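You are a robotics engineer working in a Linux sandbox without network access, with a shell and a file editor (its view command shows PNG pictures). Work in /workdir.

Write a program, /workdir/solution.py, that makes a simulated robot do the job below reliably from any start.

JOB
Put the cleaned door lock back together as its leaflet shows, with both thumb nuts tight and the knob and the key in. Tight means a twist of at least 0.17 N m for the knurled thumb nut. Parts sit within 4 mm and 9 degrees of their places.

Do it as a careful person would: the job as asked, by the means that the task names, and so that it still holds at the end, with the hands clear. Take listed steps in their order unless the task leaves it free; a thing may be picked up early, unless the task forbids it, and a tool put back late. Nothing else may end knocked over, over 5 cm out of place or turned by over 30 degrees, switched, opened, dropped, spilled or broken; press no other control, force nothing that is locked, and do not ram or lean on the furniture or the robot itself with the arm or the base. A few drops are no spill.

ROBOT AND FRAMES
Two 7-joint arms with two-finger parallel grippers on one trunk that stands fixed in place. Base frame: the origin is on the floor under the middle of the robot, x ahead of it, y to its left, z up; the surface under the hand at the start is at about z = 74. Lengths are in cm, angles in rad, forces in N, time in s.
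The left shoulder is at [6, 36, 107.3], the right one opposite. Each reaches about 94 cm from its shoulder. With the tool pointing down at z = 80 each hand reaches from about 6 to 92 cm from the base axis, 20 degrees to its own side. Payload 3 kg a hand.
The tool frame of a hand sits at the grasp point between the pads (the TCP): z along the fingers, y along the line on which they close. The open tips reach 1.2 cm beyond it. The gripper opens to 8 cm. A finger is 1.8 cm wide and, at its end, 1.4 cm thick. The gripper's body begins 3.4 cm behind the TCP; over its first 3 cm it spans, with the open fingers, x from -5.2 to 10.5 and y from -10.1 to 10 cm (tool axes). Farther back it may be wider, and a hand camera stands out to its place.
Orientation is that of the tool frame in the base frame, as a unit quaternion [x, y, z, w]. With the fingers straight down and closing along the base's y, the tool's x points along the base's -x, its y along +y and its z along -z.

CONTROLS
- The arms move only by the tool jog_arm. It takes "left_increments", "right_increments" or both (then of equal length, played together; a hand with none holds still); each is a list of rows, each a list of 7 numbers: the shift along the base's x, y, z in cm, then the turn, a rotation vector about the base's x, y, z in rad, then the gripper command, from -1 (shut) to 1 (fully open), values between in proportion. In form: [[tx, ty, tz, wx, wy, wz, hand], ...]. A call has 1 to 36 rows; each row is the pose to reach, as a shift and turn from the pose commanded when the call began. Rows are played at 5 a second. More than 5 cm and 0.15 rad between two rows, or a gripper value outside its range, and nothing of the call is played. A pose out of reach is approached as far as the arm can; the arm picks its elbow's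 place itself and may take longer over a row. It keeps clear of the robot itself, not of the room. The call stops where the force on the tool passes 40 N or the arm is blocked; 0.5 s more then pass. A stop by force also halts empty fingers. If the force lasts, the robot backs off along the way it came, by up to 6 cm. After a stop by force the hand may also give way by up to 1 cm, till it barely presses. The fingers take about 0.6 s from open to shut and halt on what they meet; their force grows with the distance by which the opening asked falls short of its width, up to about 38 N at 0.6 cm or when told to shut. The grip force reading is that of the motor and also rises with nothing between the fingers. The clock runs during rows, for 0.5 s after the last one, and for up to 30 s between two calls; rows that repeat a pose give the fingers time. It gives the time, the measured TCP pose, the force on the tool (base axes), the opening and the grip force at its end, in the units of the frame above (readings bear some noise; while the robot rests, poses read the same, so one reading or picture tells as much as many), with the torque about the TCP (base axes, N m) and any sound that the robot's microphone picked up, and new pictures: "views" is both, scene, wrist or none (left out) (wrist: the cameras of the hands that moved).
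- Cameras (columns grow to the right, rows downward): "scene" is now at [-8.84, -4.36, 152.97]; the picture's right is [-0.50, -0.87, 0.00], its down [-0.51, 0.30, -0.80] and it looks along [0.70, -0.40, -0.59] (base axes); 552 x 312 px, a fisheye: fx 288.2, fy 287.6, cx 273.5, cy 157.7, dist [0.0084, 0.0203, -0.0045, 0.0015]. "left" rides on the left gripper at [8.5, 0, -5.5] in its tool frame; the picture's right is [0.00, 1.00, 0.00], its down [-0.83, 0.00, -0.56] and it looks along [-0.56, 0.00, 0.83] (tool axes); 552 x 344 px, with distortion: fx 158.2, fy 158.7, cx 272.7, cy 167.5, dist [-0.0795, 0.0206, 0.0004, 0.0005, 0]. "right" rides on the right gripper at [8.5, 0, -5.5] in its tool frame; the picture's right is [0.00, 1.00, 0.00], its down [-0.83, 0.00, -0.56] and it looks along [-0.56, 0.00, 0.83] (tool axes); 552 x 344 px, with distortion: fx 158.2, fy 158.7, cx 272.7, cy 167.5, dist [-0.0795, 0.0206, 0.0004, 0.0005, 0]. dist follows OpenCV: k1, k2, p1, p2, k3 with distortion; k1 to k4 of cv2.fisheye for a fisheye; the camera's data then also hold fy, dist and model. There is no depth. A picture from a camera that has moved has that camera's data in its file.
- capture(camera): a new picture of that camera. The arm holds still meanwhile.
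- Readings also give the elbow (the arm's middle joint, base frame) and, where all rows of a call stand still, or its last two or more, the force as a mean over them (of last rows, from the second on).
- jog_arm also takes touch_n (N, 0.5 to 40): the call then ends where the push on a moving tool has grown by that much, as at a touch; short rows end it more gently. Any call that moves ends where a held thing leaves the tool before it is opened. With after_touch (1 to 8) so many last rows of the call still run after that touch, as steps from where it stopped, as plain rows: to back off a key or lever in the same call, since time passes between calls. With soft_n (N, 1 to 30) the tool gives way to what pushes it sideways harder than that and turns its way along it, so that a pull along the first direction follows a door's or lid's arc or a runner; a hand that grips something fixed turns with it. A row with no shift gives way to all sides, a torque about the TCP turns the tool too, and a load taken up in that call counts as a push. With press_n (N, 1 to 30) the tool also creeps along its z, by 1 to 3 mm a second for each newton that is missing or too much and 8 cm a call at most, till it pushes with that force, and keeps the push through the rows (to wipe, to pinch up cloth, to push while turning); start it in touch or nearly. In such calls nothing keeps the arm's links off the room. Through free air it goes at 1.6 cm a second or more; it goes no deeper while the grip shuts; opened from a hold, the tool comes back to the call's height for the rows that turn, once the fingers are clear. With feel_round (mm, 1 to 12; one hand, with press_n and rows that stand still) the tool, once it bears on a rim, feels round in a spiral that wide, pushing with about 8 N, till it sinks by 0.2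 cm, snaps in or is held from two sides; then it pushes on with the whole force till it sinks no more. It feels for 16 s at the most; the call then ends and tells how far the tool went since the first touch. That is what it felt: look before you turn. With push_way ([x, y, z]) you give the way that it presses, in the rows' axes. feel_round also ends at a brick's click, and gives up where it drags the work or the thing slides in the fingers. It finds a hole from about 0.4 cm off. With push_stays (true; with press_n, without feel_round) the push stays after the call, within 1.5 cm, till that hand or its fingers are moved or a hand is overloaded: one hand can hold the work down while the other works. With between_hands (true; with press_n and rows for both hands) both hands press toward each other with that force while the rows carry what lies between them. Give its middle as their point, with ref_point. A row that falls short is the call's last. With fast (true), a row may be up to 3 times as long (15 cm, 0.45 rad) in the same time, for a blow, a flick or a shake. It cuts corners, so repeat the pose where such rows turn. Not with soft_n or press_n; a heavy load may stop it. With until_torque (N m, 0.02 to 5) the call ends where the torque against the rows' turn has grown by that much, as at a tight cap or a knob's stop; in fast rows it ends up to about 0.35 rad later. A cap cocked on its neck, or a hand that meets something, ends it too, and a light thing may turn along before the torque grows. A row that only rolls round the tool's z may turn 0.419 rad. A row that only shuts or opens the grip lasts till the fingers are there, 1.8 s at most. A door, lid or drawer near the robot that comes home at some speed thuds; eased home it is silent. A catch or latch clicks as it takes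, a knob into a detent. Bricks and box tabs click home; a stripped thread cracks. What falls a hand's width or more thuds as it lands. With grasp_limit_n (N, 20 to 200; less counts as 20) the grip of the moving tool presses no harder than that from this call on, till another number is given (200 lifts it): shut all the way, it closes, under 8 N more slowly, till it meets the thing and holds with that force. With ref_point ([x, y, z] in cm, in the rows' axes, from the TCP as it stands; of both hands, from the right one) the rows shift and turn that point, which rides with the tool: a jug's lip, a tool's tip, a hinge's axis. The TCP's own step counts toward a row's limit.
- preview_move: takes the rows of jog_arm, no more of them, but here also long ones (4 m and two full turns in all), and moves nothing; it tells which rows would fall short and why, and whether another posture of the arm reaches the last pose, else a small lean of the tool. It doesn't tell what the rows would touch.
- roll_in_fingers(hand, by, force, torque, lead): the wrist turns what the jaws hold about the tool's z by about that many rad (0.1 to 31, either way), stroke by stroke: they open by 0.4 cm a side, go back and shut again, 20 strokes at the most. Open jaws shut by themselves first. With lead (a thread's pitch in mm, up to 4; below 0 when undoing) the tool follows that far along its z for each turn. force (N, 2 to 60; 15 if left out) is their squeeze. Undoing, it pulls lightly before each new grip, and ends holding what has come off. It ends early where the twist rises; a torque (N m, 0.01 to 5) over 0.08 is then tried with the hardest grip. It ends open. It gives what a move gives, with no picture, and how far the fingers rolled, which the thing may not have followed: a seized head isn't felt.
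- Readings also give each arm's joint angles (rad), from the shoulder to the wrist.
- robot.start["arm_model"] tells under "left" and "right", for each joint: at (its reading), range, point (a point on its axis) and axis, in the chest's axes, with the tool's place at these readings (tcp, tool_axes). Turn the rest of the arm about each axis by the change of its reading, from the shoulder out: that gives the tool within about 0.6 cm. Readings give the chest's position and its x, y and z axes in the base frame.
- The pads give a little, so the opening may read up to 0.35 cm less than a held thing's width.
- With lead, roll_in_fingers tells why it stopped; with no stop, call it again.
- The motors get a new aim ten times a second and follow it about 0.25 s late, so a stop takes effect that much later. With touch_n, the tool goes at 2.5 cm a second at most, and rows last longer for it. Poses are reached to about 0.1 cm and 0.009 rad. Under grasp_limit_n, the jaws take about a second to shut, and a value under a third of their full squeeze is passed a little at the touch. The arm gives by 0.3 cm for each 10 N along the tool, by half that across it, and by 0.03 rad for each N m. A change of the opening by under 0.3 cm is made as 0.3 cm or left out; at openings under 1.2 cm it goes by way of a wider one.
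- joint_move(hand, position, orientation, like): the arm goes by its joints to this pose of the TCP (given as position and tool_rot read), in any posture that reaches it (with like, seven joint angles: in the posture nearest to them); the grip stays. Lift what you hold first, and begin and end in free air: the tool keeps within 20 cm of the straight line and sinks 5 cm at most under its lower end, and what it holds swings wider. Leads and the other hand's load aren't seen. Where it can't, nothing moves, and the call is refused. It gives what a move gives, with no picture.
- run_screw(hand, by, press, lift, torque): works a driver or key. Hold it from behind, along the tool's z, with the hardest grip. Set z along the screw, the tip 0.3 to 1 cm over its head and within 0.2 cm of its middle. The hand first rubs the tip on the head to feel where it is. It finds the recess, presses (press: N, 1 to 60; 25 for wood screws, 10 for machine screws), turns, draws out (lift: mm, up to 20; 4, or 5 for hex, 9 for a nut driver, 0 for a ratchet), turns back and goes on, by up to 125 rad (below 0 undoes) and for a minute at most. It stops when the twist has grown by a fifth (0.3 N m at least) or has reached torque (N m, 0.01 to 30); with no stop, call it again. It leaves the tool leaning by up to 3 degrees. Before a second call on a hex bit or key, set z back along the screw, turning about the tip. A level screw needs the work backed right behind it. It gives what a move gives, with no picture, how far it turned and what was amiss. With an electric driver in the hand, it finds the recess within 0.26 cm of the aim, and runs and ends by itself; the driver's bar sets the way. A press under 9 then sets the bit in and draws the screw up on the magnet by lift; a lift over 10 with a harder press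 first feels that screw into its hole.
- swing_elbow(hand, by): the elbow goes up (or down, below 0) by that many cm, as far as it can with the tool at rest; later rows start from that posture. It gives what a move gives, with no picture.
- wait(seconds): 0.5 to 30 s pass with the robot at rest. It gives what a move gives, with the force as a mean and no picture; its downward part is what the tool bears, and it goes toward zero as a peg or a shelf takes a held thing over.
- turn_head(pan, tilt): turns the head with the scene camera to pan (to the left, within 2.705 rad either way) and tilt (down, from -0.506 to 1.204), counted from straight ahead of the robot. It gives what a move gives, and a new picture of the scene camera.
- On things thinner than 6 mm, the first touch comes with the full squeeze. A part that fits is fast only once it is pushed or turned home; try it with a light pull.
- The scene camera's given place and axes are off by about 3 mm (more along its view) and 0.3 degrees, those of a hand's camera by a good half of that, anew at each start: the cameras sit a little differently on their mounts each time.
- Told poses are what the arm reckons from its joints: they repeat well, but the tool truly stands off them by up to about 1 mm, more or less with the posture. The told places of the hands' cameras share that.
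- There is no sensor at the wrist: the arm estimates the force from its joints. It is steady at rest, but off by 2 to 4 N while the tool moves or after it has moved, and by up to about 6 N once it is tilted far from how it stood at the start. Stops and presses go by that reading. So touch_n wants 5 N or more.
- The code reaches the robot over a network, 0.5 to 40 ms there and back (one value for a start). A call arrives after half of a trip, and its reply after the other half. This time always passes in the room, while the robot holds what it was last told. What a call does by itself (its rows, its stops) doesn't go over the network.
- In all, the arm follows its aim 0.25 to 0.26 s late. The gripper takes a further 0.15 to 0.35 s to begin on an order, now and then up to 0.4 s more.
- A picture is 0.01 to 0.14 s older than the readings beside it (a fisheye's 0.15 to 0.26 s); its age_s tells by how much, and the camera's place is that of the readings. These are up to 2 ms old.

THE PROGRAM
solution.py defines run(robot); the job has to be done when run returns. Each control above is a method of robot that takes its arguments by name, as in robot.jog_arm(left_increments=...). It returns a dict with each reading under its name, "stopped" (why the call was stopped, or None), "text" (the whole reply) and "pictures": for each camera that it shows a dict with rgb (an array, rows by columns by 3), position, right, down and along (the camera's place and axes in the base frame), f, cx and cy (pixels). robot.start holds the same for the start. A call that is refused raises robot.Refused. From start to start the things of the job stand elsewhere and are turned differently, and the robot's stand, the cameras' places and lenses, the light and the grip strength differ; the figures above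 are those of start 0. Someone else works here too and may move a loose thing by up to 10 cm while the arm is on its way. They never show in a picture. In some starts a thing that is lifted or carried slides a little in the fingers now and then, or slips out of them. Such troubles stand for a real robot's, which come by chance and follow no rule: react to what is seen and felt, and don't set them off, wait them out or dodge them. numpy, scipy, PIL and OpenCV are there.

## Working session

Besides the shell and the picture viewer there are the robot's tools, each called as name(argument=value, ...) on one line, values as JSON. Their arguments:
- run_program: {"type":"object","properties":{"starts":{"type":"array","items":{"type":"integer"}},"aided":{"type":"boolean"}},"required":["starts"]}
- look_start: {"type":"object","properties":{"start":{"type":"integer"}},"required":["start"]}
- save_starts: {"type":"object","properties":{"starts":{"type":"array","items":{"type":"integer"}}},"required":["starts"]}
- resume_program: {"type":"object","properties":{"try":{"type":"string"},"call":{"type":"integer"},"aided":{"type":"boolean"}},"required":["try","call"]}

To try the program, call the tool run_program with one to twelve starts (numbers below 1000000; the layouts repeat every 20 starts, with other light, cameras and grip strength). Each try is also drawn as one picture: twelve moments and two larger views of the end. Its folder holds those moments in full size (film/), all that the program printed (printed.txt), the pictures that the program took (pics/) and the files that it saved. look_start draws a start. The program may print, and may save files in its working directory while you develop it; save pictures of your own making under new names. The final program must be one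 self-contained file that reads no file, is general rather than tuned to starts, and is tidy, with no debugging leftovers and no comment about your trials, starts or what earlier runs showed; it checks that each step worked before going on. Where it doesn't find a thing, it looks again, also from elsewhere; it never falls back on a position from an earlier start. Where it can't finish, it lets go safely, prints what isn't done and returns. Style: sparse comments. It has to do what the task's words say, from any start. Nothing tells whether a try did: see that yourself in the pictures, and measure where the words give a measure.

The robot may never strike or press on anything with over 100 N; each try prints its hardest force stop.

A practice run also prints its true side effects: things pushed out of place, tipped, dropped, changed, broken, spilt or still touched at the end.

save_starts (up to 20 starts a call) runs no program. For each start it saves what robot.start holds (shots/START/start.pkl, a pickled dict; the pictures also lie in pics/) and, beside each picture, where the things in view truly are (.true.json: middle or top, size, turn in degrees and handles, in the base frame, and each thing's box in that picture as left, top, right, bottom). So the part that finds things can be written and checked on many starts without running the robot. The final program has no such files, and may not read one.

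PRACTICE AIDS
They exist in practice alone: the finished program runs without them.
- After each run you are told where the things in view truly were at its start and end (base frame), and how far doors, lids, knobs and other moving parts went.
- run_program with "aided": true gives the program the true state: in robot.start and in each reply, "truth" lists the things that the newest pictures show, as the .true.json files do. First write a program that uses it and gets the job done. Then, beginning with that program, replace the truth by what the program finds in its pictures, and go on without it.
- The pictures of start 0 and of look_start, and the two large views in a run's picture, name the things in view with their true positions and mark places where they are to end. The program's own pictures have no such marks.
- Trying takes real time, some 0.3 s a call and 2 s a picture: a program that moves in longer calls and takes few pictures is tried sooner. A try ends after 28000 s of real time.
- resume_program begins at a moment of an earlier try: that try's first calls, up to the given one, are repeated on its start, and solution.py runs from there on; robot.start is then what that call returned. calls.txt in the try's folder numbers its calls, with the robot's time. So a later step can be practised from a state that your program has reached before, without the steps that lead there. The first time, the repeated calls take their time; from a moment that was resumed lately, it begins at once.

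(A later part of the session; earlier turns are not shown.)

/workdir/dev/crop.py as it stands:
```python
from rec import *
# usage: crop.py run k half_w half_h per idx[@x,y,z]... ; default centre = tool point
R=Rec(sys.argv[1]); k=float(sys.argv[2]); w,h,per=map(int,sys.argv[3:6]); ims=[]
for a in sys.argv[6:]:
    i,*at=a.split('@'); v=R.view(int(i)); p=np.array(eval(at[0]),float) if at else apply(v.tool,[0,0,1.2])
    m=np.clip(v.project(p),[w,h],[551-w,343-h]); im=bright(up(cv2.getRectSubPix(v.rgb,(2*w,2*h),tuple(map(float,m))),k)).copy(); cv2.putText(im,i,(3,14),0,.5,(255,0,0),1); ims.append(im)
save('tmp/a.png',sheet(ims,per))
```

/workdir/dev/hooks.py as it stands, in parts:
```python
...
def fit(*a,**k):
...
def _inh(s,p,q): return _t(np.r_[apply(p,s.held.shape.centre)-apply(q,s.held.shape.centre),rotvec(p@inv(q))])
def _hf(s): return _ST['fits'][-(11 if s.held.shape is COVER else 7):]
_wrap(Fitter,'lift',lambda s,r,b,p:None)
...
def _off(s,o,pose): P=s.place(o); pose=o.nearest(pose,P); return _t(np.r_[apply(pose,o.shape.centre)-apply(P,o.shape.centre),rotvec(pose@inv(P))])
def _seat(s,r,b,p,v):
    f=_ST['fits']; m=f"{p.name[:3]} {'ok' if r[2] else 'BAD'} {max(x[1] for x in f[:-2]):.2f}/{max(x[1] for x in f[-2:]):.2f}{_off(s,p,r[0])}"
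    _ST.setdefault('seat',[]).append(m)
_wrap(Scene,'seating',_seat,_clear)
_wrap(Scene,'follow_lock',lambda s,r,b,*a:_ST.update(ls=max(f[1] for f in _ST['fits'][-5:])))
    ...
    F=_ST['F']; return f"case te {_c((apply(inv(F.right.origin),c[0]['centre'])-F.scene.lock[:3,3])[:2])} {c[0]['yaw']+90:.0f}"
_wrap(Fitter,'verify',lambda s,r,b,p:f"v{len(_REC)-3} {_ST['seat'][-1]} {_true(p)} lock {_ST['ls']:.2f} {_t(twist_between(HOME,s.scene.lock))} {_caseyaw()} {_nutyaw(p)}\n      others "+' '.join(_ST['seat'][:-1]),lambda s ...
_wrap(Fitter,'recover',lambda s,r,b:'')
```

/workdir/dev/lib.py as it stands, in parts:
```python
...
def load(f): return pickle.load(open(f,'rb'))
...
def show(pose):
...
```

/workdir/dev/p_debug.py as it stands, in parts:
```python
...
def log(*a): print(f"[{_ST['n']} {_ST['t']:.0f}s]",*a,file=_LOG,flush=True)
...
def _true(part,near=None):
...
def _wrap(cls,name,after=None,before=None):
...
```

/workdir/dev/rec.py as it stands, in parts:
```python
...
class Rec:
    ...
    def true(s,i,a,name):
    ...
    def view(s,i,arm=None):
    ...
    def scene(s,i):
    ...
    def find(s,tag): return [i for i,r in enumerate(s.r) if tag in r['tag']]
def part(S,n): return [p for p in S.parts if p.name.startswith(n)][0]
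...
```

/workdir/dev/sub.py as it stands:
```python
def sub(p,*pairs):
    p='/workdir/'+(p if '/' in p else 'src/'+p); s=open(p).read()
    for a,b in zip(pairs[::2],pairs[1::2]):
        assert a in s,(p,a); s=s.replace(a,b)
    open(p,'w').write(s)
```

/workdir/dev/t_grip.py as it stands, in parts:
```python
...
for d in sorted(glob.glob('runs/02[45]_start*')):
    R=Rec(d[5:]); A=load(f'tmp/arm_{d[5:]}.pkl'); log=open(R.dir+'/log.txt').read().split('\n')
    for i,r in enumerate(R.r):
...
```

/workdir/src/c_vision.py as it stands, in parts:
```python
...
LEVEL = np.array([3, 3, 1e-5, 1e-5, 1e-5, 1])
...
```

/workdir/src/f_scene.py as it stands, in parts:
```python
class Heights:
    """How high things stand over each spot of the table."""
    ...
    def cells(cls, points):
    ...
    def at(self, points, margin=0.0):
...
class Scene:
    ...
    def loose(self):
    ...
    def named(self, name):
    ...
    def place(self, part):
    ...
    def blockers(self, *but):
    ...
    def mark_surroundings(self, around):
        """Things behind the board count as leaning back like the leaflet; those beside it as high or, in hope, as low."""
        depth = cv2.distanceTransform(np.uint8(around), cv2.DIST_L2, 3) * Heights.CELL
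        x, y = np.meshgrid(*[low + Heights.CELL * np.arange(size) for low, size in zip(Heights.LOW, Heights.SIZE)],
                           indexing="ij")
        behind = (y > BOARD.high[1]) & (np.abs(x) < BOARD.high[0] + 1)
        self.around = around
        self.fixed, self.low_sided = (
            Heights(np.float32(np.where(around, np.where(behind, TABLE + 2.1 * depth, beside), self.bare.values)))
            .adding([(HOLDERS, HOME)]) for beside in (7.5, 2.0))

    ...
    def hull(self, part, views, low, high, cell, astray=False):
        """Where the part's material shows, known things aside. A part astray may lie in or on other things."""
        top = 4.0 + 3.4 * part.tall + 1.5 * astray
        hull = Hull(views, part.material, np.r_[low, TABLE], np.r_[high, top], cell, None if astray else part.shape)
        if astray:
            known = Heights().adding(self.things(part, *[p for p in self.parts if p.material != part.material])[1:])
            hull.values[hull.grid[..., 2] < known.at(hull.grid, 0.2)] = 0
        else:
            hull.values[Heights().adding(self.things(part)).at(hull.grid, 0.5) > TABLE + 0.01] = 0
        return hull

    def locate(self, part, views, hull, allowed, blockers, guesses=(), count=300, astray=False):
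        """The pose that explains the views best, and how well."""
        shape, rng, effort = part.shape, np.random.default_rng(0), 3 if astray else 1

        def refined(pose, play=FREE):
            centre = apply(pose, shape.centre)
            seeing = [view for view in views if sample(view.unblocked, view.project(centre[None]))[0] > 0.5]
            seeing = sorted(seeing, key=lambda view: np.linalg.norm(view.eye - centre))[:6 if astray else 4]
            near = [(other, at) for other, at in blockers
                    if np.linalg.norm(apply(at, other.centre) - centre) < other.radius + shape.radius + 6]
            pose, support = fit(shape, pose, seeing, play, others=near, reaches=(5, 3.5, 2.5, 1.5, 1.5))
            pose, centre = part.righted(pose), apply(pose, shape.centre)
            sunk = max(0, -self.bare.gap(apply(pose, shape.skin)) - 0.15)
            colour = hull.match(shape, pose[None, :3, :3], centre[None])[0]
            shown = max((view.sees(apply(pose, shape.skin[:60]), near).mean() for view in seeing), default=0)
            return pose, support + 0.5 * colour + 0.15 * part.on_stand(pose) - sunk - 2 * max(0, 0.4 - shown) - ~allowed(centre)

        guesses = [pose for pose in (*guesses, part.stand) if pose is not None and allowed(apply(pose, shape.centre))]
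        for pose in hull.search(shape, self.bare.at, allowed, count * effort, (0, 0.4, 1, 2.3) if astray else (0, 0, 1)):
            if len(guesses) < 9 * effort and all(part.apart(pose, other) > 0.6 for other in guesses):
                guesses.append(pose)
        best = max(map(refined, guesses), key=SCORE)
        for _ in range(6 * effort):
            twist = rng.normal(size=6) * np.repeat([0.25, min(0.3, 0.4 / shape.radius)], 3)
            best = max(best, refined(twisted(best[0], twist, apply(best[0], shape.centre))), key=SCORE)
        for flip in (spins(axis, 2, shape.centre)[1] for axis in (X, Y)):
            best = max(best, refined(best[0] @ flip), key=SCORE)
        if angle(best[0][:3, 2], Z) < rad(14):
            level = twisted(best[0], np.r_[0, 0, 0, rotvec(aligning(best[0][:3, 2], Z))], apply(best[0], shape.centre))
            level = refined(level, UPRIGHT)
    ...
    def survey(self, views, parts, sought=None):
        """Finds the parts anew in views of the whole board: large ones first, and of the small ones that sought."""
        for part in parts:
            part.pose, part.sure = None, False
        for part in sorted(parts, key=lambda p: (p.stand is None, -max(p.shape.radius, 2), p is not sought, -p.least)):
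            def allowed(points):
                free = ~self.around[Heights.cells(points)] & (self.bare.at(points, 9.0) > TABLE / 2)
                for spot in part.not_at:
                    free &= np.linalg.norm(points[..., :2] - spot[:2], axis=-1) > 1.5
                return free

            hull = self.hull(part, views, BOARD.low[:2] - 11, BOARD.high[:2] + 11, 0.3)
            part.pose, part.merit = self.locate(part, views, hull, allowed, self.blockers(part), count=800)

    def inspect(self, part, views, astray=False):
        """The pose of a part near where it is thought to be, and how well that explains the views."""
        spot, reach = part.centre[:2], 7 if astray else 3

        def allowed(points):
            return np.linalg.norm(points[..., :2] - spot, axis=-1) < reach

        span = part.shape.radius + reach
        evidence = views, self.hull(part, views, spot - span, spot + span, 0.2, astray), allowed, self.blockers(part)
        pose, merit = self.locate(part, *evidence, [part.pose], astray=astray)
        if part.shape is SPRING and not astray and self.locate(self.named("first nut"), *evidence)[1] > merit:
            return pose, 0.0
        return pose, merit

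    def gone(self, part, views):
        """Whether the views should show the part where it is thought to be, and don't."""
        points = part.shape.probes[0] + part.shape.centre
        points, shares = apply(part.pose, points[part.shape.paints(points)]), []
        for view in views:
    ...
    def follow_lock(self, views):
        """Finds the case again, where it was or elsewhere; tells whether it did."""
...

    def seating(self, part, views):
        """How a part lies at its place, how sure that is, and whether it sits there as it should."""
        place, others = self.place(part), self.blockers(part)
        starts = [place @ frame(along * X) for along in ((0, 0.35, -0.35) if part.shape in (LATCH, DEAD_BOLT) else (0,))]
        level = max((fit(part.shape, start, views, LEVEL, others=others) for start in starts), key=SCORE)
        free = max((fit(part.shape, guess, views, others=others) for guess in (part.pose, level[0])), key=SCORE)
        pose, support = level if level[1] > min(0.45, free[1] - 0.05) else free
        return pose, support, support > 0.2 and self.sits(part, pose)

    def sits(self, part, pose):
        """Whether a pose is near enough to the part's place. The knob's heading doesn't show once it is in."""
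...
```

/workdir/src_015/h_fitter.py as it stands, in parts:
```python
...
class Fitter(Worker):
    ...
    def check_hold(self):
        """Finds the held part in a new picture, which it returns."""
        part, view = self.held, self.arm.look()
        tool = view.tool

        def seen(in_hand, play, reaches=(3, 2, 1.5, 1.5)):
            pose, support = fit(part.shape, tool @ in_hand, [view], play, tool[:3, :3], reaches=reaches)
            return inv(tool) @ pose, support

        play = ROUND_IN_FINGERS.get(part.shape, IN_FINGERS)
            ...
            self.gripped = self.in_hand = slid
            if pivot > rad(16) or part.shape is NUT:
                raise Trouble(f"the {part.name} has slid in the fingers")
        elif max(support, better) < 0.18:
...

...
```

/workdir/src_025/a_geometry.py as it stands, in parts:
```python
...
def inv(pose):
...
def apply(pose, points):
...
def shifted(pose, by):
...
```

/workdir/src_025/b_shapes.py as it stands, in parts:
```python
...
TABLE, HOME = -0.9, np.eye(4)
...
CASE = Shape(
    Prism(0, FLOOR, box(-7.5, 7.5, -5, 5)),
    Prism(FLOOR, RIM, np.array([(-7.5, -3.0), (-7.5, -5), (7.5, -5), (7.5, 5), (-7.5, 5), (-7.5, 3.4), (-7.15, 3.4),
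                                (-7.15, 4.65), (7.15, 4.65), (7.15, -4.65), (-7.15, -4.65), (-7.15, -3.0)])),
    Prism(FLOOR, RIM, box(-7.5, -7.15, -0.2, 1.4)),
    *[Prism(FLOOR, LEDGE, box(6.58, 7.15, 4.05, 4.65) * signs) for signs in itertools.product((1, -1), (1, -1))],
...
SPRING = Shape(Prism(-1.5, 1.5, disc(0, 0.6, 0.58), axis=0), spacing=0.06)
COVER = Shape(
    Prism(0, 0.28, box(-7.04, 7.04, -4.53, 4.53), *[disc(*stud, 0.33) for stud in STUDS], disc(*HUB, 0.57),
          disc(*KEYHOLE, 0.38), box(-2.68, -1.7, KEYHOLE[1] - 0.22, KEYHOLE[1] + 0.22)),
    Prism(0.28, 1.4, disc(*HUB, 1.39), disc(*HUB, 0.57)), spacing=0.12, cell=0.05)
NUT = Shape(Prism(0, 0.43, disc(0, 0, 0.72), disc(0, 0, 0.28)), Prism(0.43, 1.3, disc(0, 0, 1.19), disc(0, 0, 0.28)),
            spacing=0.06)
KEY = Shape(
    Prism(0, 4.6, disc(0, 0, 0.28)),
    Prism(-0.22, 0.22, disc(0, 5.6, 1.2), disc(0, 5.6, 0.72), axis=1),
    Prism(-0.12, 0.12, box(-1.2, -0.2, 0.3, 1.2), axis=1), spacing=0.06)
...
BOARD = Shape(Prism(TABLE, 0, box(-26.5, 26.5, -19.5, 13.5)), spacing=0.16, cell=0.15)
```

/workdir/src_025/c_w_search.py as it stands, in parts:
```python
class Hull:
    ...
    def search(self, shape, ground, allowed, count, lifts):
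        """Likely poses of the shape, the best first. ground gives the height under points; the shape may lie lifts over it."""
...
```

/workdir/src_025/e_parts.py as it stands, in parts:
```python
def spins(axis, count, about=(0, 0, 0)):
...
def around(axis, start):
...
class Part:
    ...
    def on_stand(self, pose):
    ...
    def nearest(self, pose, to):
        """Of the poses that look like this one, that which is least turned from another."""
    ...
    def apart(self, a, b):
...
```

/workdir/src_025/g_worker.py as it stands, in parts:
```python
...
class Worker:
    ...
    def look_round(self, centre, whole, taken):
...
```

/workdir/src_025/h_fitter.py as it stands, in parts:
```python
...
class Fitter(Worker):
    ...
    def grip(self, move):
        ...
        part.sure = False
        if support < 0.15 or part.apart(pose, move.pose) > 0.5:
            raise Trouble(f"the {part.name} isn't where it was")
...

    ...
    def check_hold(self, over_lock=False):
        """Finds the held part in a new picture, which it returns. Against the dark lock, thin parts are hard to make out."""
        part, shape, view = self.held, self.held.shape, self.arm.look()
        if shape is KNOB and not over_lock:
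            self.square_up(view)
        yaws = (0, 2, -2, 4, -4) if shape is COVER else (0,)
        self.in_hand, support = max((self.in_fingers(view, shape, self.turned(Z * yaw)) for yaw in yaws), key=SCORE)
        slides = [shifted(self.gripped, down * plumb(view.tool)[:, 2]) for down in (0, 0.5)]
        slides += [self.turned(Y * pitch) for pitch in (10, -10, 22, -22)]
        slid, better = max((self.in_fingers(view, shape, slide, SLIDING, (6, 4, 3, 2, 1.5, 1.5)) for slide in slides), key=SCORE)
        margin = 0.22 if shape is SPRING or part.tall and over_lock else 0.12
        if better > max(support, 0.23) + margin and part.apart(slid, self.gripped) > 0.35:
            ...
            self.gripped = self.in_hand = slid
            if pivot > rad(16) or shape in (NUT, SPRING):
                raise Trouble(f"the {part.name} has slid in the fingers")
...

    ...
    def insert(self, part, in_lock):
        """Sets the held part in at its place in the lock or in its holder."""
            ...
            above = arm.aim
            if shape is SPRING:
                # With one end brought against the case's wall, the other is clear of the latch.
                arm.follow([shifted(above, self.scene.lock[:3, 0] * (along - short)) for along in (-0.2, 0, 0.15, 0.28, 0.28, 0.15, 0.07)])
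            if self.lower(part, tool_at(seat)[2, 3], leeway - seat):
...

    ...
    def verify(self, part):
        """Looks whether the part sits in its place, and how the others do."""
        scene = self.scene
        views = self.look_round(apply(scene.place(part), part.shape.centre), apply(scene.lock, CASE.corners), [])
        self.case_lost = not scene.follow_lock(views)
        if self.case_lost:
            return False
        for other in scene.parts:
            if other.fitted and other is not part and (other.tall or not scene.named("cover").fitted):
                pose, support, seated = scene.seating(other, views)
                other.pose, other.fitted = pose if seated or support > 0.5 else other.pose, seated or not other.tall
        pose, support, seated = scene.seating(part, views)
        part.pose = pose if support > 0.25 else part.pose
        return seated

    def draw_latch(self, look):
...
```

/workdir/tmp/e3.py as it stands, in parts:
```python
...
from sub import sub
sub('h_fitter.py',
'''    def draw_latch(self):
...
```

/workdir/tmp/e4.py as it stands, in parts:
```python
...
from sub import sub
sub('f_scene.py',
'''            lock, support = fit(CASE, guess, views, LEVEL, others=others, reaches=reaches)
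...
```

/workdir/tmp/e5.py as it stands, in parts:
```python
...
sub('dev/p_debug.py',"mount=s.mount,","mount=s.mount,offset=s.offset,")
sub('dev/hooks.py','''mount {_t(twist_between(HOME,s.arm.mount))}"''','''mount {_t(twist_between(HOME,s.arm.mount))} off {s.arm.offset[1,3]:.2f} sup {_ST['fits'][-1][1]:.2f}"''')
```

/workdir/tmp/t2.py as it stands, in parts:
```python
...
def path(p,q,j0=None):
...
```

View /workdir/tmp/a.png

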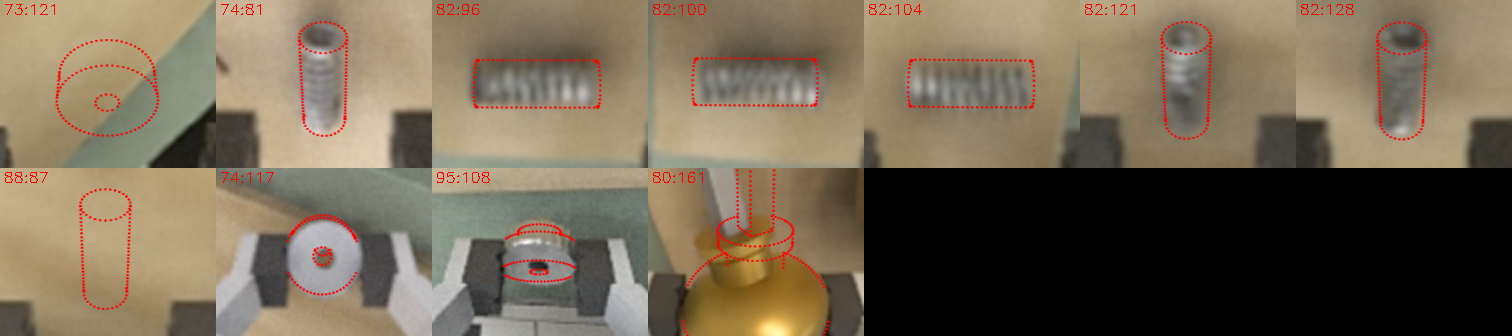

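```bash
cd /workdir && cat > tmp/e7.py <<'EOF'
import sys; sys.path.insert(0,'dev')
from sub import sub
sub('h_fitter.py',
'''        if support < 0.15 or part.apart''','''        if support < 0.12 or part.apart''',
'''        slides = [shifted(self.gripped, down''','''        if shape is SPRING:
            return view
        slides = [shifted(self.gripped, down''',
'''0.22 if shape is SPRING or part.tall and over_lock else 0.12''','''0.22 if part.tall and over_lock else 0.12''',
'''shape in (NUT, SPRING):''','''shape is NUT:''',
'''"""Finds the held part in a new picture, which it returns. Against the dark lock, thin parts are hard to make out."""''',
'''"""Finds the held part in a new picture, which it returns.

        Thin parts are hard to make out against the dark lock, and the spring's coils would pass for a slide.
        """''')
sub('dev/hooks.py','''def _hf(s): return _ST['fits'][-(11 if s.held.shape is COVER else 7):]''','''def _hf(s): return _ST['fits'][-1:]*7 if s.held.shape is SPRING else _ST['fits'][-(11 if s.held.shape is COVER else 7):]''')
EOF
python tmp/e7.py
cat > dev/lg.sh <<'EOF'
#!/bin/bash
# usage: lg.sh run [from-regex] [count] [exclude-regex]   (first match only)
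f=$(ls -d /workdir/runs/*$1* | tail -1)/log.txt
n=$(grep -n -m1 -E "${2:-.}" $f | cut -d: -f1)
tail -n +$n $f | grep -v -E "${4:-^$}" | head -${3:-40} | sed -E 's/jog_arm stopped in row ([0-9]+) \(right hand\): TOUCH/T\1/; s/ [0-9]+s\]/]/; s/ +/ /g; s/true-est/te/; s/-0\.0 /0 /g; s/the right arm was stopped on its way/WAY/' | cut -c1-${W:-170}
EOF
bash dev/lg.sh 025_start88 "inspect v[0-9]+ key" 75 "others|step down"
```

```text
[494] inspect v139 key 0.90 [22.58 3.29 0. ] yaw 0.7 tilt 0.0 te [-0.08 -0. 0.01] yaw 0 tilt 0 
[494] next_move right key cost 0.0 open 2.2 lean 0 -> lock 
[500] grip key v142 0.53 w 0.50/0.44 F 34.1 hold [-.04 0 -.01] 
[502] check_hold v143 0.34/0.37 [0 -.02 0](0 0 0) 
[506] check_hold v144 0.59/0.54 [-.01 .04 0](-1 0 0) 
[506] check_case 1:0.58 [.05 -.01 0](0 0 0) 
[508] check_hold v145 0.59/0.53 [.01 .04 0](-1 0 0) 
[508] check_case 1:0.58 [.02 0 0](0 0 0) 
[514] insert key short 0.00 camera yaw 359 
[526] verify v146 key ok 0.48/0.48[-.01 -.03 0](0 0 0) te [-0.15 -0.04 0.01] yaw -1 tilt 0 lock 0.51 [.23 .17 0](0 0 -1) case te [-.11 -.05] -1 
[534] inspect v149 knob 0.89 [ 3.29 13.71 -0.37] yaw -150.2 tilt 72.9 te [-0.06 -0.12 0.03] yaw 2 tilt 72 
[534] next_move right knob cost 8.2 open 6.2 lean 7 -> [-12.47 -3.77 0.69] yaw -113.4 tilt 72.9 
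[541] grip knob v152 0.53 w 4.21/4.4 F 34.4 hold [.02 0 .02] 
[543] check_hold v153 0.38/0.43 [0 -.02 0](0 0 0) 
[556] inspect v154 knob 0.81 [-12.3 -3.79 0.47] yaw 79.8 tilt 72.3 te [-0.03 -0.08 0.06] yaw 38 tilt 72 
[556] next_move right knob cost 3.8 open 6.2 lean 36 -> lock 
[563] grip knob v157 0.42 w 4.21/4.4 F 33.9 hold [-.02 0 .03] 
[565] check_hold v158 0.41/0.45 [.03 .01 .02](0 0 0) 
[570] check_hold v159 0.28/0.35 [0 .01 0](0 0 0) 
[570] check_case 1:0.59 [.01 -.04 0](0 0 0) 
[572] check_hold v160 0.29/0.37 [-.01 .01 0](0 0 0) 
[572] check_case 1:0.60 [.02 .01 0](0 0 0) 
[577] step touch 1.14 F [.80 -1.30 1.50] 
[579] turn_in True [-.01 -.01 -.31](0 0 12) F [-.20 -2.40 -.20] 
[580] insert knob short 0.02 camera yaw 46 
[593] verify v161 kno ok 0.38/0.53[-.07 -.10 .06](0 3 13) te [-0. -0.02 -0.13] yaw 95 tilt 0 lock 0.46 [.25 .17 0](0 0 -1) case te [-.14 -.06] -1 
[599] inspect v164 key 0.36 [-1.39 -3.76 0.85] yaw 1.0 tilt 2.4 te [-0.12 0.04 -0.43] yaw -1 tilt 0 
[607] inspect v164 key 0.41 [-1.24 -3.64 0.43] yaw -2.2 tilt 0.0 te [-0.13 -0.04 -0.02] yaw -1 tilt 0 
[607] inspect v164 key ASTRAY 0.57 [-1.24 -3.64 0.43] yaw 177.6 tilt 0.0 te [-0.13 -0.05 -0.02] yaw -1 tilt 0 (11s)
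[607] next_move right key cost 0.9 open 2.2 lean 0 -> lock 
[614] grip key v170 0.43 w 0.50/0.44 F 34.3 hold [0 0 .01] 
[616] check_hold v171 0.36/0.36 [0 -.01 0](0 0 1) 
[621] check_hold v172 0.64/0.50 [.02 .05 0](-1 0 0) 
[621] check_case 1:0.61 [-.01 .08 0](0 0 0) 
[623] check_hold v173 0.64/0.40 [.02 .06 0](-1 0 0) 
[623] check_case 1:0.57 [-.02 0 0](0 0 0) 
[628] step touch 2.13 F [.20 -.30 -.40] 
[629] ! jog_arm the right tool went since the first touch: [-0.01, 0.51, -0.62]
[629] feel_in True [-.50 .01 -.62](-1 0 0) F [-5.70 2.00 7.40] 
[630] step touch 1.52 F [-2.80 .70 -.90] 
[631] ! jog_arm the right tool went since the first touch: [-0.44, -0.02, -0.14]
[631] feel_in False [.10 -.33 -.13](1 -1 2) F [1.30 -6.10 6.80] 
[637] check_hold v174 0.43/0.41 [-.01 -.02 0](1 0 1) 
[642] check_hold v175 0.53/0.51 [0 .05 0](-1 0 0) 
[642] check_case TROUBLE the case isn't where it was
[642] insert TROUBLE the case isn't where it was
[647] check_hold v176 0.48/0.51 [.01 -.02 0](0 0 -1) 
[649] check_hold v177 0.41/0.48 [0 -.03 0](1 0 0) 
[654] step touch 1.78 F [.30 -.40 .90] 
[655] ! jog_arm the right tool went since the first touch: [0.62, -0.13, -0.01]
[655] feel_in False [.10 .66 -.01](0 0 0) F [-.20 1.80 4.80] 
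[661] check_hold v178 0.42/0.33 [-.01 -.02 0](1 0 1) 
[666] check_hold v179 0.42/0.47 [0 -.03 0](1 0 1) 
[668] check_hold v180 0.39/0.46 [0 -.03 0](1 0 1) 
[673] step touch 1.78 F [.80 -.20 .10] 
[674] ! jog_arm the right tool went since the first touch: [0.61, -0.21, -0.01]
[674] feel_in False [.21 .62 0](0 0 0) F [-.30 1.90 5.50] 
[680] check_hold v181 0.44/0.37 [-.01 0 0](0 0 2) 
[685] check_hold v182 0.48/0.55 [0 -.02 0](0 0 -1) 
[687] check_hold v183 0.49/0.50 [0 -.02 0](0 0 -1) 
[692] step touch 1.82 F [.20 -.60 -.20] 
[693] ! jog_arm the right tool went since the first touch: [0.58, -0.14, -0.01]
[693] feel_in False [.13 .61 -.06](0 0 0) F [-.30 2.70 9.10] 
[699] check_hold v184 0.45/0.38 [-.01 -.01 0](0 0 1) 
[704] check_hold v185 0.51/0.56 [.01 -.01 0](0 0 0) 
[706] check_hold v186 0.46/0.53 [0 -.02 0](0 0 -1) 
[711] step touch 1.79 F [1.10 -1.20 -.40] 
[712] ! jog_arm the right tool went since the first touch: [0.6, -0.16, -0.02]
[712] feel_in False [.12 .65 -.03](0 0 0) F [-1.00 2.50 7.30] 
[713] insert TROUBLE the key doesn't go in
[717] step touch -0.17 F [-.10 -.50 -.10] 
[719] recover 
[741] survey key:0.57@-11,20 (12s)
[751] inspect v196 key 0.53 [-9.15 21.02 0.51] yaw 81.2 tilt 88.7 te [ 11.91 -34.11 -0.18] yaw -171 tilt 89 
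[757] inspect v196 key 0.45 [-15.02 20.84 1.57] yaw -141.9 tilt 101.4 te [ 11.05 -34.22 -0.48] yaw -171 tilt 89 
```

```bash
cd /workdir && grep -A1 "verify v161" runs/025_start88/log.txt | tail -1 | cut -c1-200; grep -h "others key" runs/02[45]_start*/log.txt | sed -E 's/ +others //; s/\([0-9]+s\)//' | head -24 | paste - - - | cut -c1-200; bash dev/lg.sh 025_start88 "survey key:0.57" 22 "others|step down"; python dev/crop.py 025_start88 3 60 45 4 161@-1.2,-3.6,4.5 162@-1.2,-3.6,4.5 163@-1.2,-3.6,4.5 196@-9,21,0
```

```text
      others key BAD 0.42/0.54[.04 -.12 .38](0 4 0) 
key BAD 0.15/0.18[.04 -.07 0](0 0 2) 	key ok 0.67/0.68[-.07 .06 0](0 0 0) 	key ok 0.58/0.59[-.05 .08 0](0 0 -1) 
key ok 0.62/0.63[.04 0 0](0 0 2) 	key ok 0.56/0.61[-.09 -.03 0](0 0 0) 	key ok 0.58/0.58[-.04 .08 0](0 0 -1) 
key ok 0.63/0.63[-.03 .04 0](0 0 -1) 	key ok 0.66/0.66[-.08 .05 0](0 0 0) 	key ok 0.62/0.63[.02 .04 0](0 0 -1) 
key ok 0.48/0.49[-.03 -.08 0](0 0 3) 	key BAD 0.42/0.54[.04 -.12 .38](0 4 0) 	key ok 0.63/0.65[.05 .04 0](0 0 0) 
key ok 0.65/0.65[-.01 .07 0](0 0 -1) 	key ok 0.47/0.50[-.05 0 0](0 0 -1) 	key ok 0.45/0.52[-.26 -.09 .04](1 -3 -1) 
key ok 0.53/0.59[-.07 -.01 0](0 0 0) 		
[741] survey key:0.57@-11,20 (12s)
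[751] inspect v196 key 0.53 [-9.15 21.02 0.51] yaw 81.2 tilt 88.7 te [ 11.91 -34.11 -0.18] yaw -171 tilt 89 
[757] inspect v196 key 0.45 [-15.02 20.84 1.57] yaw -141.9 tilt 101.4 te [ 11.05 -34.22 -0.48] yaw -171 tilt 89 
[757] inspect v196 key ASTRAY 0.55 [-11.64 20.83 0.22] yaw -146.8 tilt 69.0 te [ 7.88 -34.7 -1.03] yaw -171 tilt 89 (9s)
[757] next_move TROUBLE there is no room to take the key
[757] recover 
[764] inspect v202 key 0.37 [-12.03 20.76 -0.16] yaw -165.7 tilt 64.6 te [ 8.37 -34.65 -0.89] yaw -171 tilt 89 
[775] inspect v202 key 0.51 [-7.11 21.22 0.52] yaw 77.5 tilt 87.1 te [ 9.86 -34.33 -0.28] yaw -171 tilt 89 
[775] inspect v202 key ASTRAY 0.53 [-10.54 21.05 0.73] yaw -104.5 tilt 75.9 te [ 6.66 -34.95 -1.16] yaw -171 tilt 89 (9s)
[775] next_move TROUBLE there is no room to take the key
[775] recover 
[781] inspect v208 key 0.33 [-8.61 21.89 5.87] yaw -168.9 tilt 176.5 te [ 7.78 -35.26 -2.07] yaw -171 tilt 89 
[789] inspect v208 key 0.44 [-6.91 22.2 6. ] yaw 11.6 tilt 172.3 te [ 6.72 -35.46 -2.22] yaw -171 tilt 89 
[789] inspect v208 key ASTRAY 0.58 [-3.69 21.38 0.5 ] yaw 90.6 tilt 89.5 te [ 6.45 -34.47 -0.12] yaw -171 tilt 89 (9s)
[789] next_move TROUBLE there is no room to take the key
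[789] recover 
[797] inspect v214 key 0.38 [-3.59 21.35 0.5 ] yaw 85.8 tilt 88.8 te [ 6.34 -34.45 -0.16] yaw -171 tilt 89 
[803] inspect v214 key 0.38 [-13.34 20.74 -0.49] yaw -52.0 tilt 83.7 te [ 9.33 -34.2 0.53] yaw -171 tilt 89 
[803] inspect v214 key ASTRAY 0.58 [-3.97 21.33 0.52] yaw 90.2 tilt 89.6 te [ 6.72 -34.42 -0.14] yaw -171 tilt 89 (8s)
[803] next_move TROUBLE there is no room to take the key
[803] recover 
[811] inspect v220 key 0.37 [-3.96 21.33 0.5 ] yaw 88.4 tilt 89.3 te [ 6.71 -34.43 -0.13] yaw -171 tilt 89 
```

View /workdir/tmp/a.png

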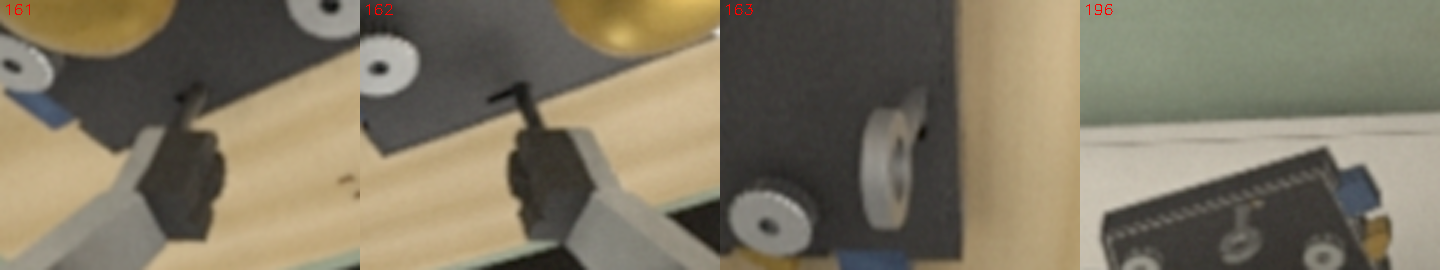

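```bash
cd /workdir && cat > dev/t88.py <<'EOF'
from rec import *
for d in sorted(glob.glob('runs/025_start*')):
    R=Rec(d[5:]); S=R.scene(20); print(d[-2:],[ (x,round(float(Heights.LOW[1]+.1*np.argmax(S.around[int((x+52)*10)]&(np.arange(760)>495))),1)) for x in (-24,-16,-8,0,8,16,24)])
R=Rec('025_start88'); A=load('tmp/arm_025_start88.pkl'); print([i for i in R.find('survey')][-9:])
S=R.scene(187); V=[R.view(i,A) for i in range(187,196)]; S.lock=R.scene(196).lock; key=part(S,'key')
print(R.true(191,A,'key'),R.true(188,A,'key'),R.true(188,A,'case'),show(S.lock))
for lim in (30,17):
    allowed=lambda p:(p[...,1]<lim)&~S.around[Heights.cells(p)]&(S.bare.at(p,9.)>TABLE/2)
    key.pose=None; hull=S.hull(key,V,BOARD.low[:2]-11,BOARD.high[:2]+11,.3); p,m=S.locate(key,V,hull,allowed,S.blockers(key),count=800); print(lim,show(p),apply(p,KEY.centre),m)
EOF
python dev/t88.py; python dev/crop.py 025_start88 3 60 45 4 188@-.6,-13.2,0 191@-.6,-13.2,0 197@-9,21,0 198@-9,21,0
```

```text
80 [(-24, 18.0), (-16, 18.4), (-8, 19.6), (0, 20.4), (8, 21.2), (16, 22.0), (24, -36.0)]
81 [(-24, -36.0), (-16, 20.8), (-8, 20.4), (0, 20.0), (8, 19.6), (16, 19.6), (24, -36.0)]
82 [(-24, 36.4), (-16, 18.4), (-8, 19.2), (0, 20.4), (8, 21.6), (16, 22.4), (24, 23.6)]
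88 [(-24, 20.4), (-16, 20.8), (-8, 21.2), (0, 21.6), (8, 22.0), (16, -36.0), (24, -36.0)]
89 [(-24, -36.0), (-16, 21.6), (-8, 22.0), (0, 22.4), (8, 22.4), (16, 22.8), (24, -36.0)]
90 [(-24, 20.4), (-16, 20.8), (-8, 21.6), (0, 22.4), (8, 22.8), (16, 23.6), (24, -36.0)]
91 [(-24, 36.0), (-16, 22.0), (-8, 21.2), (0, 21.2), (8, 21.2), (16, 21.2), (24, 21.2)]
92 [(-24, 19.6), (-16, 17.6), (-8, 18.4), (0, 18.8), (8, 19.6), (16, 20.4), (24, -36.0)]
95 [(-24, 36.0), (-16, 22.4), (-8, 22.4), (0, 22.4), (8, 22.4), (16, 22.4), (24, 22.4)]
[187, 188, 189, 190, 191, 192, 193, 194, 195]
[(array([ -0.645, -13.284,   0.41 ]), 189.0)] [(array([ -0.645, -13.284,   0.41 ]), 189.0)] [(array([0.715, 0.221, 1.51 ]), 3.0)] [ 0.811  0.338 -0.   ] yaw 3.0 tilt 0.0
30 [-7.924 19.723  2.793] yaw 42.9 tilt 113.9 [-11.009  20.095   1.414] 0.5858078783021226
17 [-1.066 -9.854  0.329] yaw 8.9 tilt 89.4 [ -0.536 -13.212   0.366] 0.8803665612611556
```

View /workdir/tmp/a.png

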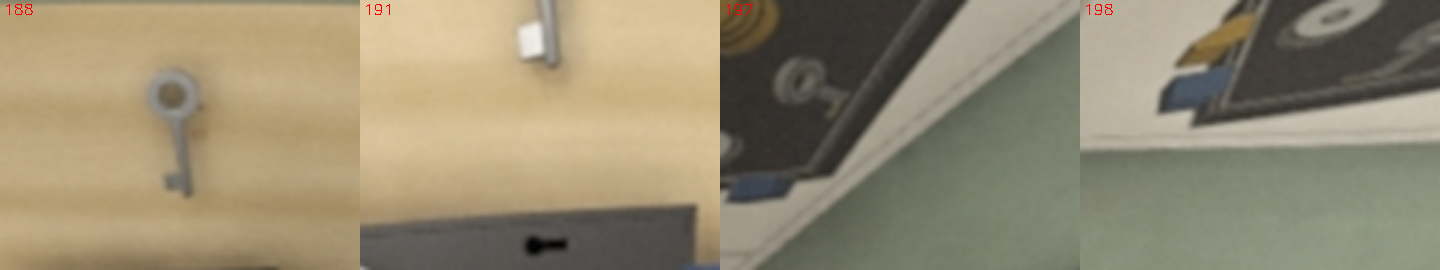

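```bash
cd /workdir && cat > tmp/e8.py <<'EOF'
import sys; sys.path.insert(0,'dev')
from sub import sub
sub('f_scene.py',
'''        self.around = around
''','''        self.around = around
        self.by_leaflet = cv2.distanceTransform(np.uint8(~(around & behind)), cv2.DIST_L2, 3) * Heights.CELL < 1.6
''',
'''cell, None if astray else part.shape)
''','''cell, None if astray else part.shape)
        hull.values[self.by_leaflet[Heights.cells(hull.grid)]] = 0
''',
'''    def locate(self, part, views, hull, allowed, blockers, guesses=(), count=300, astray=False):
        """The pose that explains the views best, and how well."""
''','''    def locate(self, part, views, hull, allowed, blockers, guesses=(), wide=False, astray=False):
        """The pose that explains the views best, and how well. A wide search spends only a few guesses on any one spot."""
''',
'''            return pose, support + 0.5 * colour + 0.15 * part.on_stand(pose) - sunk - 2 * max(0, 0.4 - shown) - ~allowed(centre)
''','''            likely = part.on_stand(pose) or astray and self.sits(part, pose)
            barred = self.by_leaflet[Heights.cells(centre)] or not allowed(centre)
            return pose, support + 0.5 * colour + 0.15 * likely - sunk - 2 * max(0, 0.4 - shown) - barred
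''',
'''        guesses = [pose for pose in (*guesses, part.stand) if pose is not None and allowed(apply(pose, shape.centre))]
        for pose in hull.search(shape, self.bare.at, allowed, count * effort, (0, 0.4, 1, 2.3) if astray else (0, 0, 1)):
            if len(guesses) < 9 * effort and all(part.apart(pose, other) > 0.6 for other in guesses):
                guesses.append(pose)
''','''        guesses = [pose for pose in (*guesses, part.stand, self.place(part) if astray else None)
                   if pose is not None and allowed(apply(pose, shape.centre))]
        lifts = (0, 0.4, 1, 2.3) if astray else (0, 0, 1)
        for pose in hull.search(shape, self.bare.at, allowed, 800 if wide else 300 * effort, lifts):
            if len(guesses) == (11 if wide else 9 * effort):
                break
            crowd = sum(np.linalg.norm(apply(pose - other, shape.centre)) < 5 for other in guesses)
            if not (wide and crowd > 3) and all(part.apart(pose, other) > 0.6 for other in guesses):
                guesses.append(pose)
''',
'''self.blockers(part), count=800)''','''self.blockers(part), wide=True)''',
'''            return pose, 0.0
        return pose, merit
''','''            return pose, 0.0
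        # In the keyhole the key's bit doesn't show, but it can lie only one way.
        seen = apply(inv(self.place(part)) @ pose, [(0, 0, 0), (1, 0, 0)])
        if part.shape is KEY and np.linalg.norm(seen[0]) < 1 and seen[1, 0] < seen[0, 0]:
            pose = pose @ spins(Z, 2)[1]
        return pose, merit
''')
sub('h_fitter.py',
'''        """Looks whether the part sits in its place, and how the others do."""
        scene = self.scene
        views = self.look_round(apply(scene.place(part), part.shape.centre), apply(scene.lock, CASE.corners), [])
        self.case_lost = not scene.follow_lock(views)
        if self.case_lost:
            return False
        for other in scene.parts:
            if other.fitted and other is not part and (other.tall or not scene.named("cover").fitted):
                pose, support, seated = scene.seating(other, views)
                other.pose, other.fitted = pose if seated or support > 0.5 else other.pose, seated or not other.tall
        pose, support, seated = scene.seating(part, views)
        part.pose = pose if support > 0.25 else part.pose
        return seated
''','''        """Looks whether the part sits in its place, and how the others do; in doubt, it looks again from other sides."""
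        scene, views, taken, amiss = self.scene, [], [], [part]
        shut = part.shape is COVER or scene.named("cover").fitted
        others = [other for other in scene.parts if other.fitted and other is not part and (other.tall or not shut)]
        for _ in range(2):
            views += self.look_round(apply(scene.place(amiss[0]), amiss[0].shape.centre), apply(scene.lock, CASE.corners), taken)
            self.case_lost = not scene.follow_lock(views)
            if not self.case_lost:
                amiss = [one for one in (*others, part) if not scene.check_seat(one, views) and (one.tall or one is part)]
            if not amiss:
                break
        for one in amiss:
            one.fitted = one.fitted and one is part
        return part not in amiss
''')
sub('f_scene.py',
'''    def seating(self, part, views):
        """How a part lies at its place, how sure that is, and whether it sits there as it should."""
''','''    def check_seat(self, part, views):
        """Finds how a part lies at its place; tells whether it sits there as it should."""
''',
'''        return pose, support, support > 0.2 and self.sits(part, pose)
''','''        if support > (0.4 if part.fitted else 0.25):
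            part.pose = pose
        return support > 0.2 and self.sits(part, pose)
''')
sub('dev/hooks.py',
'''def _seat(s,r,b,p,v):
    f=_ST['fits']; m=f"{p.name[:3]} {'ok' if r[2] else 'BAD'} {max(x[1] for x in f[:-2]):.2f}/{max(x[1] for x in f[-2:]):.2f}{_off(s,p,r[0])}"''',
'''def _seat(s,r,b,p,v):
    f=_ST['fits']; m=f"{p.name[:3]}{'*'*(len(v)>3)} {'ok' if r else 'BAD'} {max(x[1] for x in f[:-2]):.2f}/{max(x[1] for x in f[-2:]):.2f}{_off(s,p,p.pose)}"''',
"_wrap(Scene,'seating'","_wrap(Scene,'check_seat'",
"{_ST['seat'][-1]} {_true(p)}","{(_ST['seat'] or ['LOST'])[-1]} {_true(p)}")
EOF
python tmp/e8.py; python dev/build.py debug; cat > dev/t_ver.py <<'EOF'
from rec import *
for d in sorted(glob.glob('runs/02[45]_start*'))[int(sys.argv[1])::2]:
    R=Rec(d[5:]); A=load(f'tmp/arm_{d[5:]}.pkl'); out=[]
    for i in R.find('verify')[::3]:
        S=R.scene(i)
        if not S.loose or S.loose[0] not in S.parts[5:] or i+2>=len(R.r) or len(out)>8: continue
        p=S.loose[0]; V=[R.view(j,A) for j in (i,i+1,i+2)]; f=S.follow_lock(V)
        lv=fit(p.shape,S.place(p),V,LEVEL,others=S.blockers(p))[1]; ok=S.check_seat(p,V); e=inv(S.place(p))@p.nearest(p.pose,S.place(p))
        out.append(f"{p.name[:3]}{'' if ok else '!BAD'} {lv:.2f}[{np.abs(e[:2,3]).max():.2f} {e[2,3]:.2f}]".replace('0.','.').replace(' .00]',']').replace(' -.00]',']'))
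    print(d[-2:],*out,flush=True)
EOF
(python dev/t_ver.py 0 > tmp/s1.txt 2>&1 & python dev/t_ver.py 1 > tmp/s2.txt 2>&1; wait); cat tmp/s1.txt tmp/s2.txt
```

```text
2064 lines
63 spr .54[.04] cov!BAD .39[.04 .25] cov .45[.03] cov .44[.02] cov .49[.02] fir .45[.07 .02] sec!BAD .46[.36] key .47[.07] kno .48[.14]
65 spr .49[.04] cov .51[.06] fir .53[.04] sec .57[.01] key .48[.05] kno .55[.08]
67 spr .56[.02] cov .49[.04] fir .61[.04] sec .51[.02] key .47[.05] kno .46[.03]
74 spr .51[.19] cov .45[.02] fir .47[.04] sec .49[.03] key .42[.13 -.03] kno .45[.06]
79 spr .49[.08] cov .50[.05] fir .57[.03] sec .62[.01] key .48[.06] kno .52[.06]
81 spr .49[.01] cov .42[.06] fir .48[.02] sec .33[.11 .09] key .47[.11] kno .49[.03]
88 spr!BAD .28[13.56 -.43] spr!BAD .28[15.74 -.44] spr .40[.06] cov .49[.01] fir .58[.03] sec .54[.02] key .47[.03] kno .41[.26 .07]
90 spr!BAD .37[2.21 -.30] spr .47[.01] cov .49[.01] fir .59[.01] sec .53[.02] key .42[.15 .04] kno .26[.39 .04]
92 spr .46[.04] cov .43[.03] fir .50[.02] sec .23[.04 .06] key .37[.06 .09] kno .46[.13]
64 spr .43[.03] cov .52[.06] fir .59[.01] sec .59[.03] key .43[.09 -.03] kno .41[.25 .02]
66 spr .51[.05] cov .56[.04] fir .65[.02] sec .56[.01] key .46[.02] kno .47[.05]
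73 spr .54[.15] cov .46[.06] fir .59[.02] sec .60[.04] key .44[.06 -.04] kno .50[.06]
76
80 spr .43[.03 -.06] cov .43[.03] fir .47[.02] sec .47[.01] key .48[.01] kno .38[.20 .07]
82 spr!BAD .30[16.43 -.59] spr!BAD .39[16.57 -.66] spr!BAD .26[16.39 -.58] spr .42[.04 .12] cov .38[.04]
89 spr .53[.08] cov .50[.03] fir .54[.01] sec .52[.01] key .54[.05] kno .40[.16 .08]
91 spr!BAD .28[15.03 -1.34] spr .38[.07] cov .51[.06] fir .53[.03] sec .50[.03] key .49[.05] kno .49[.11]
95 spr .54[.13] cov .48[.07] fir .60[.02] sec .49[.01] key .52[.02] kno .51[.07]
```

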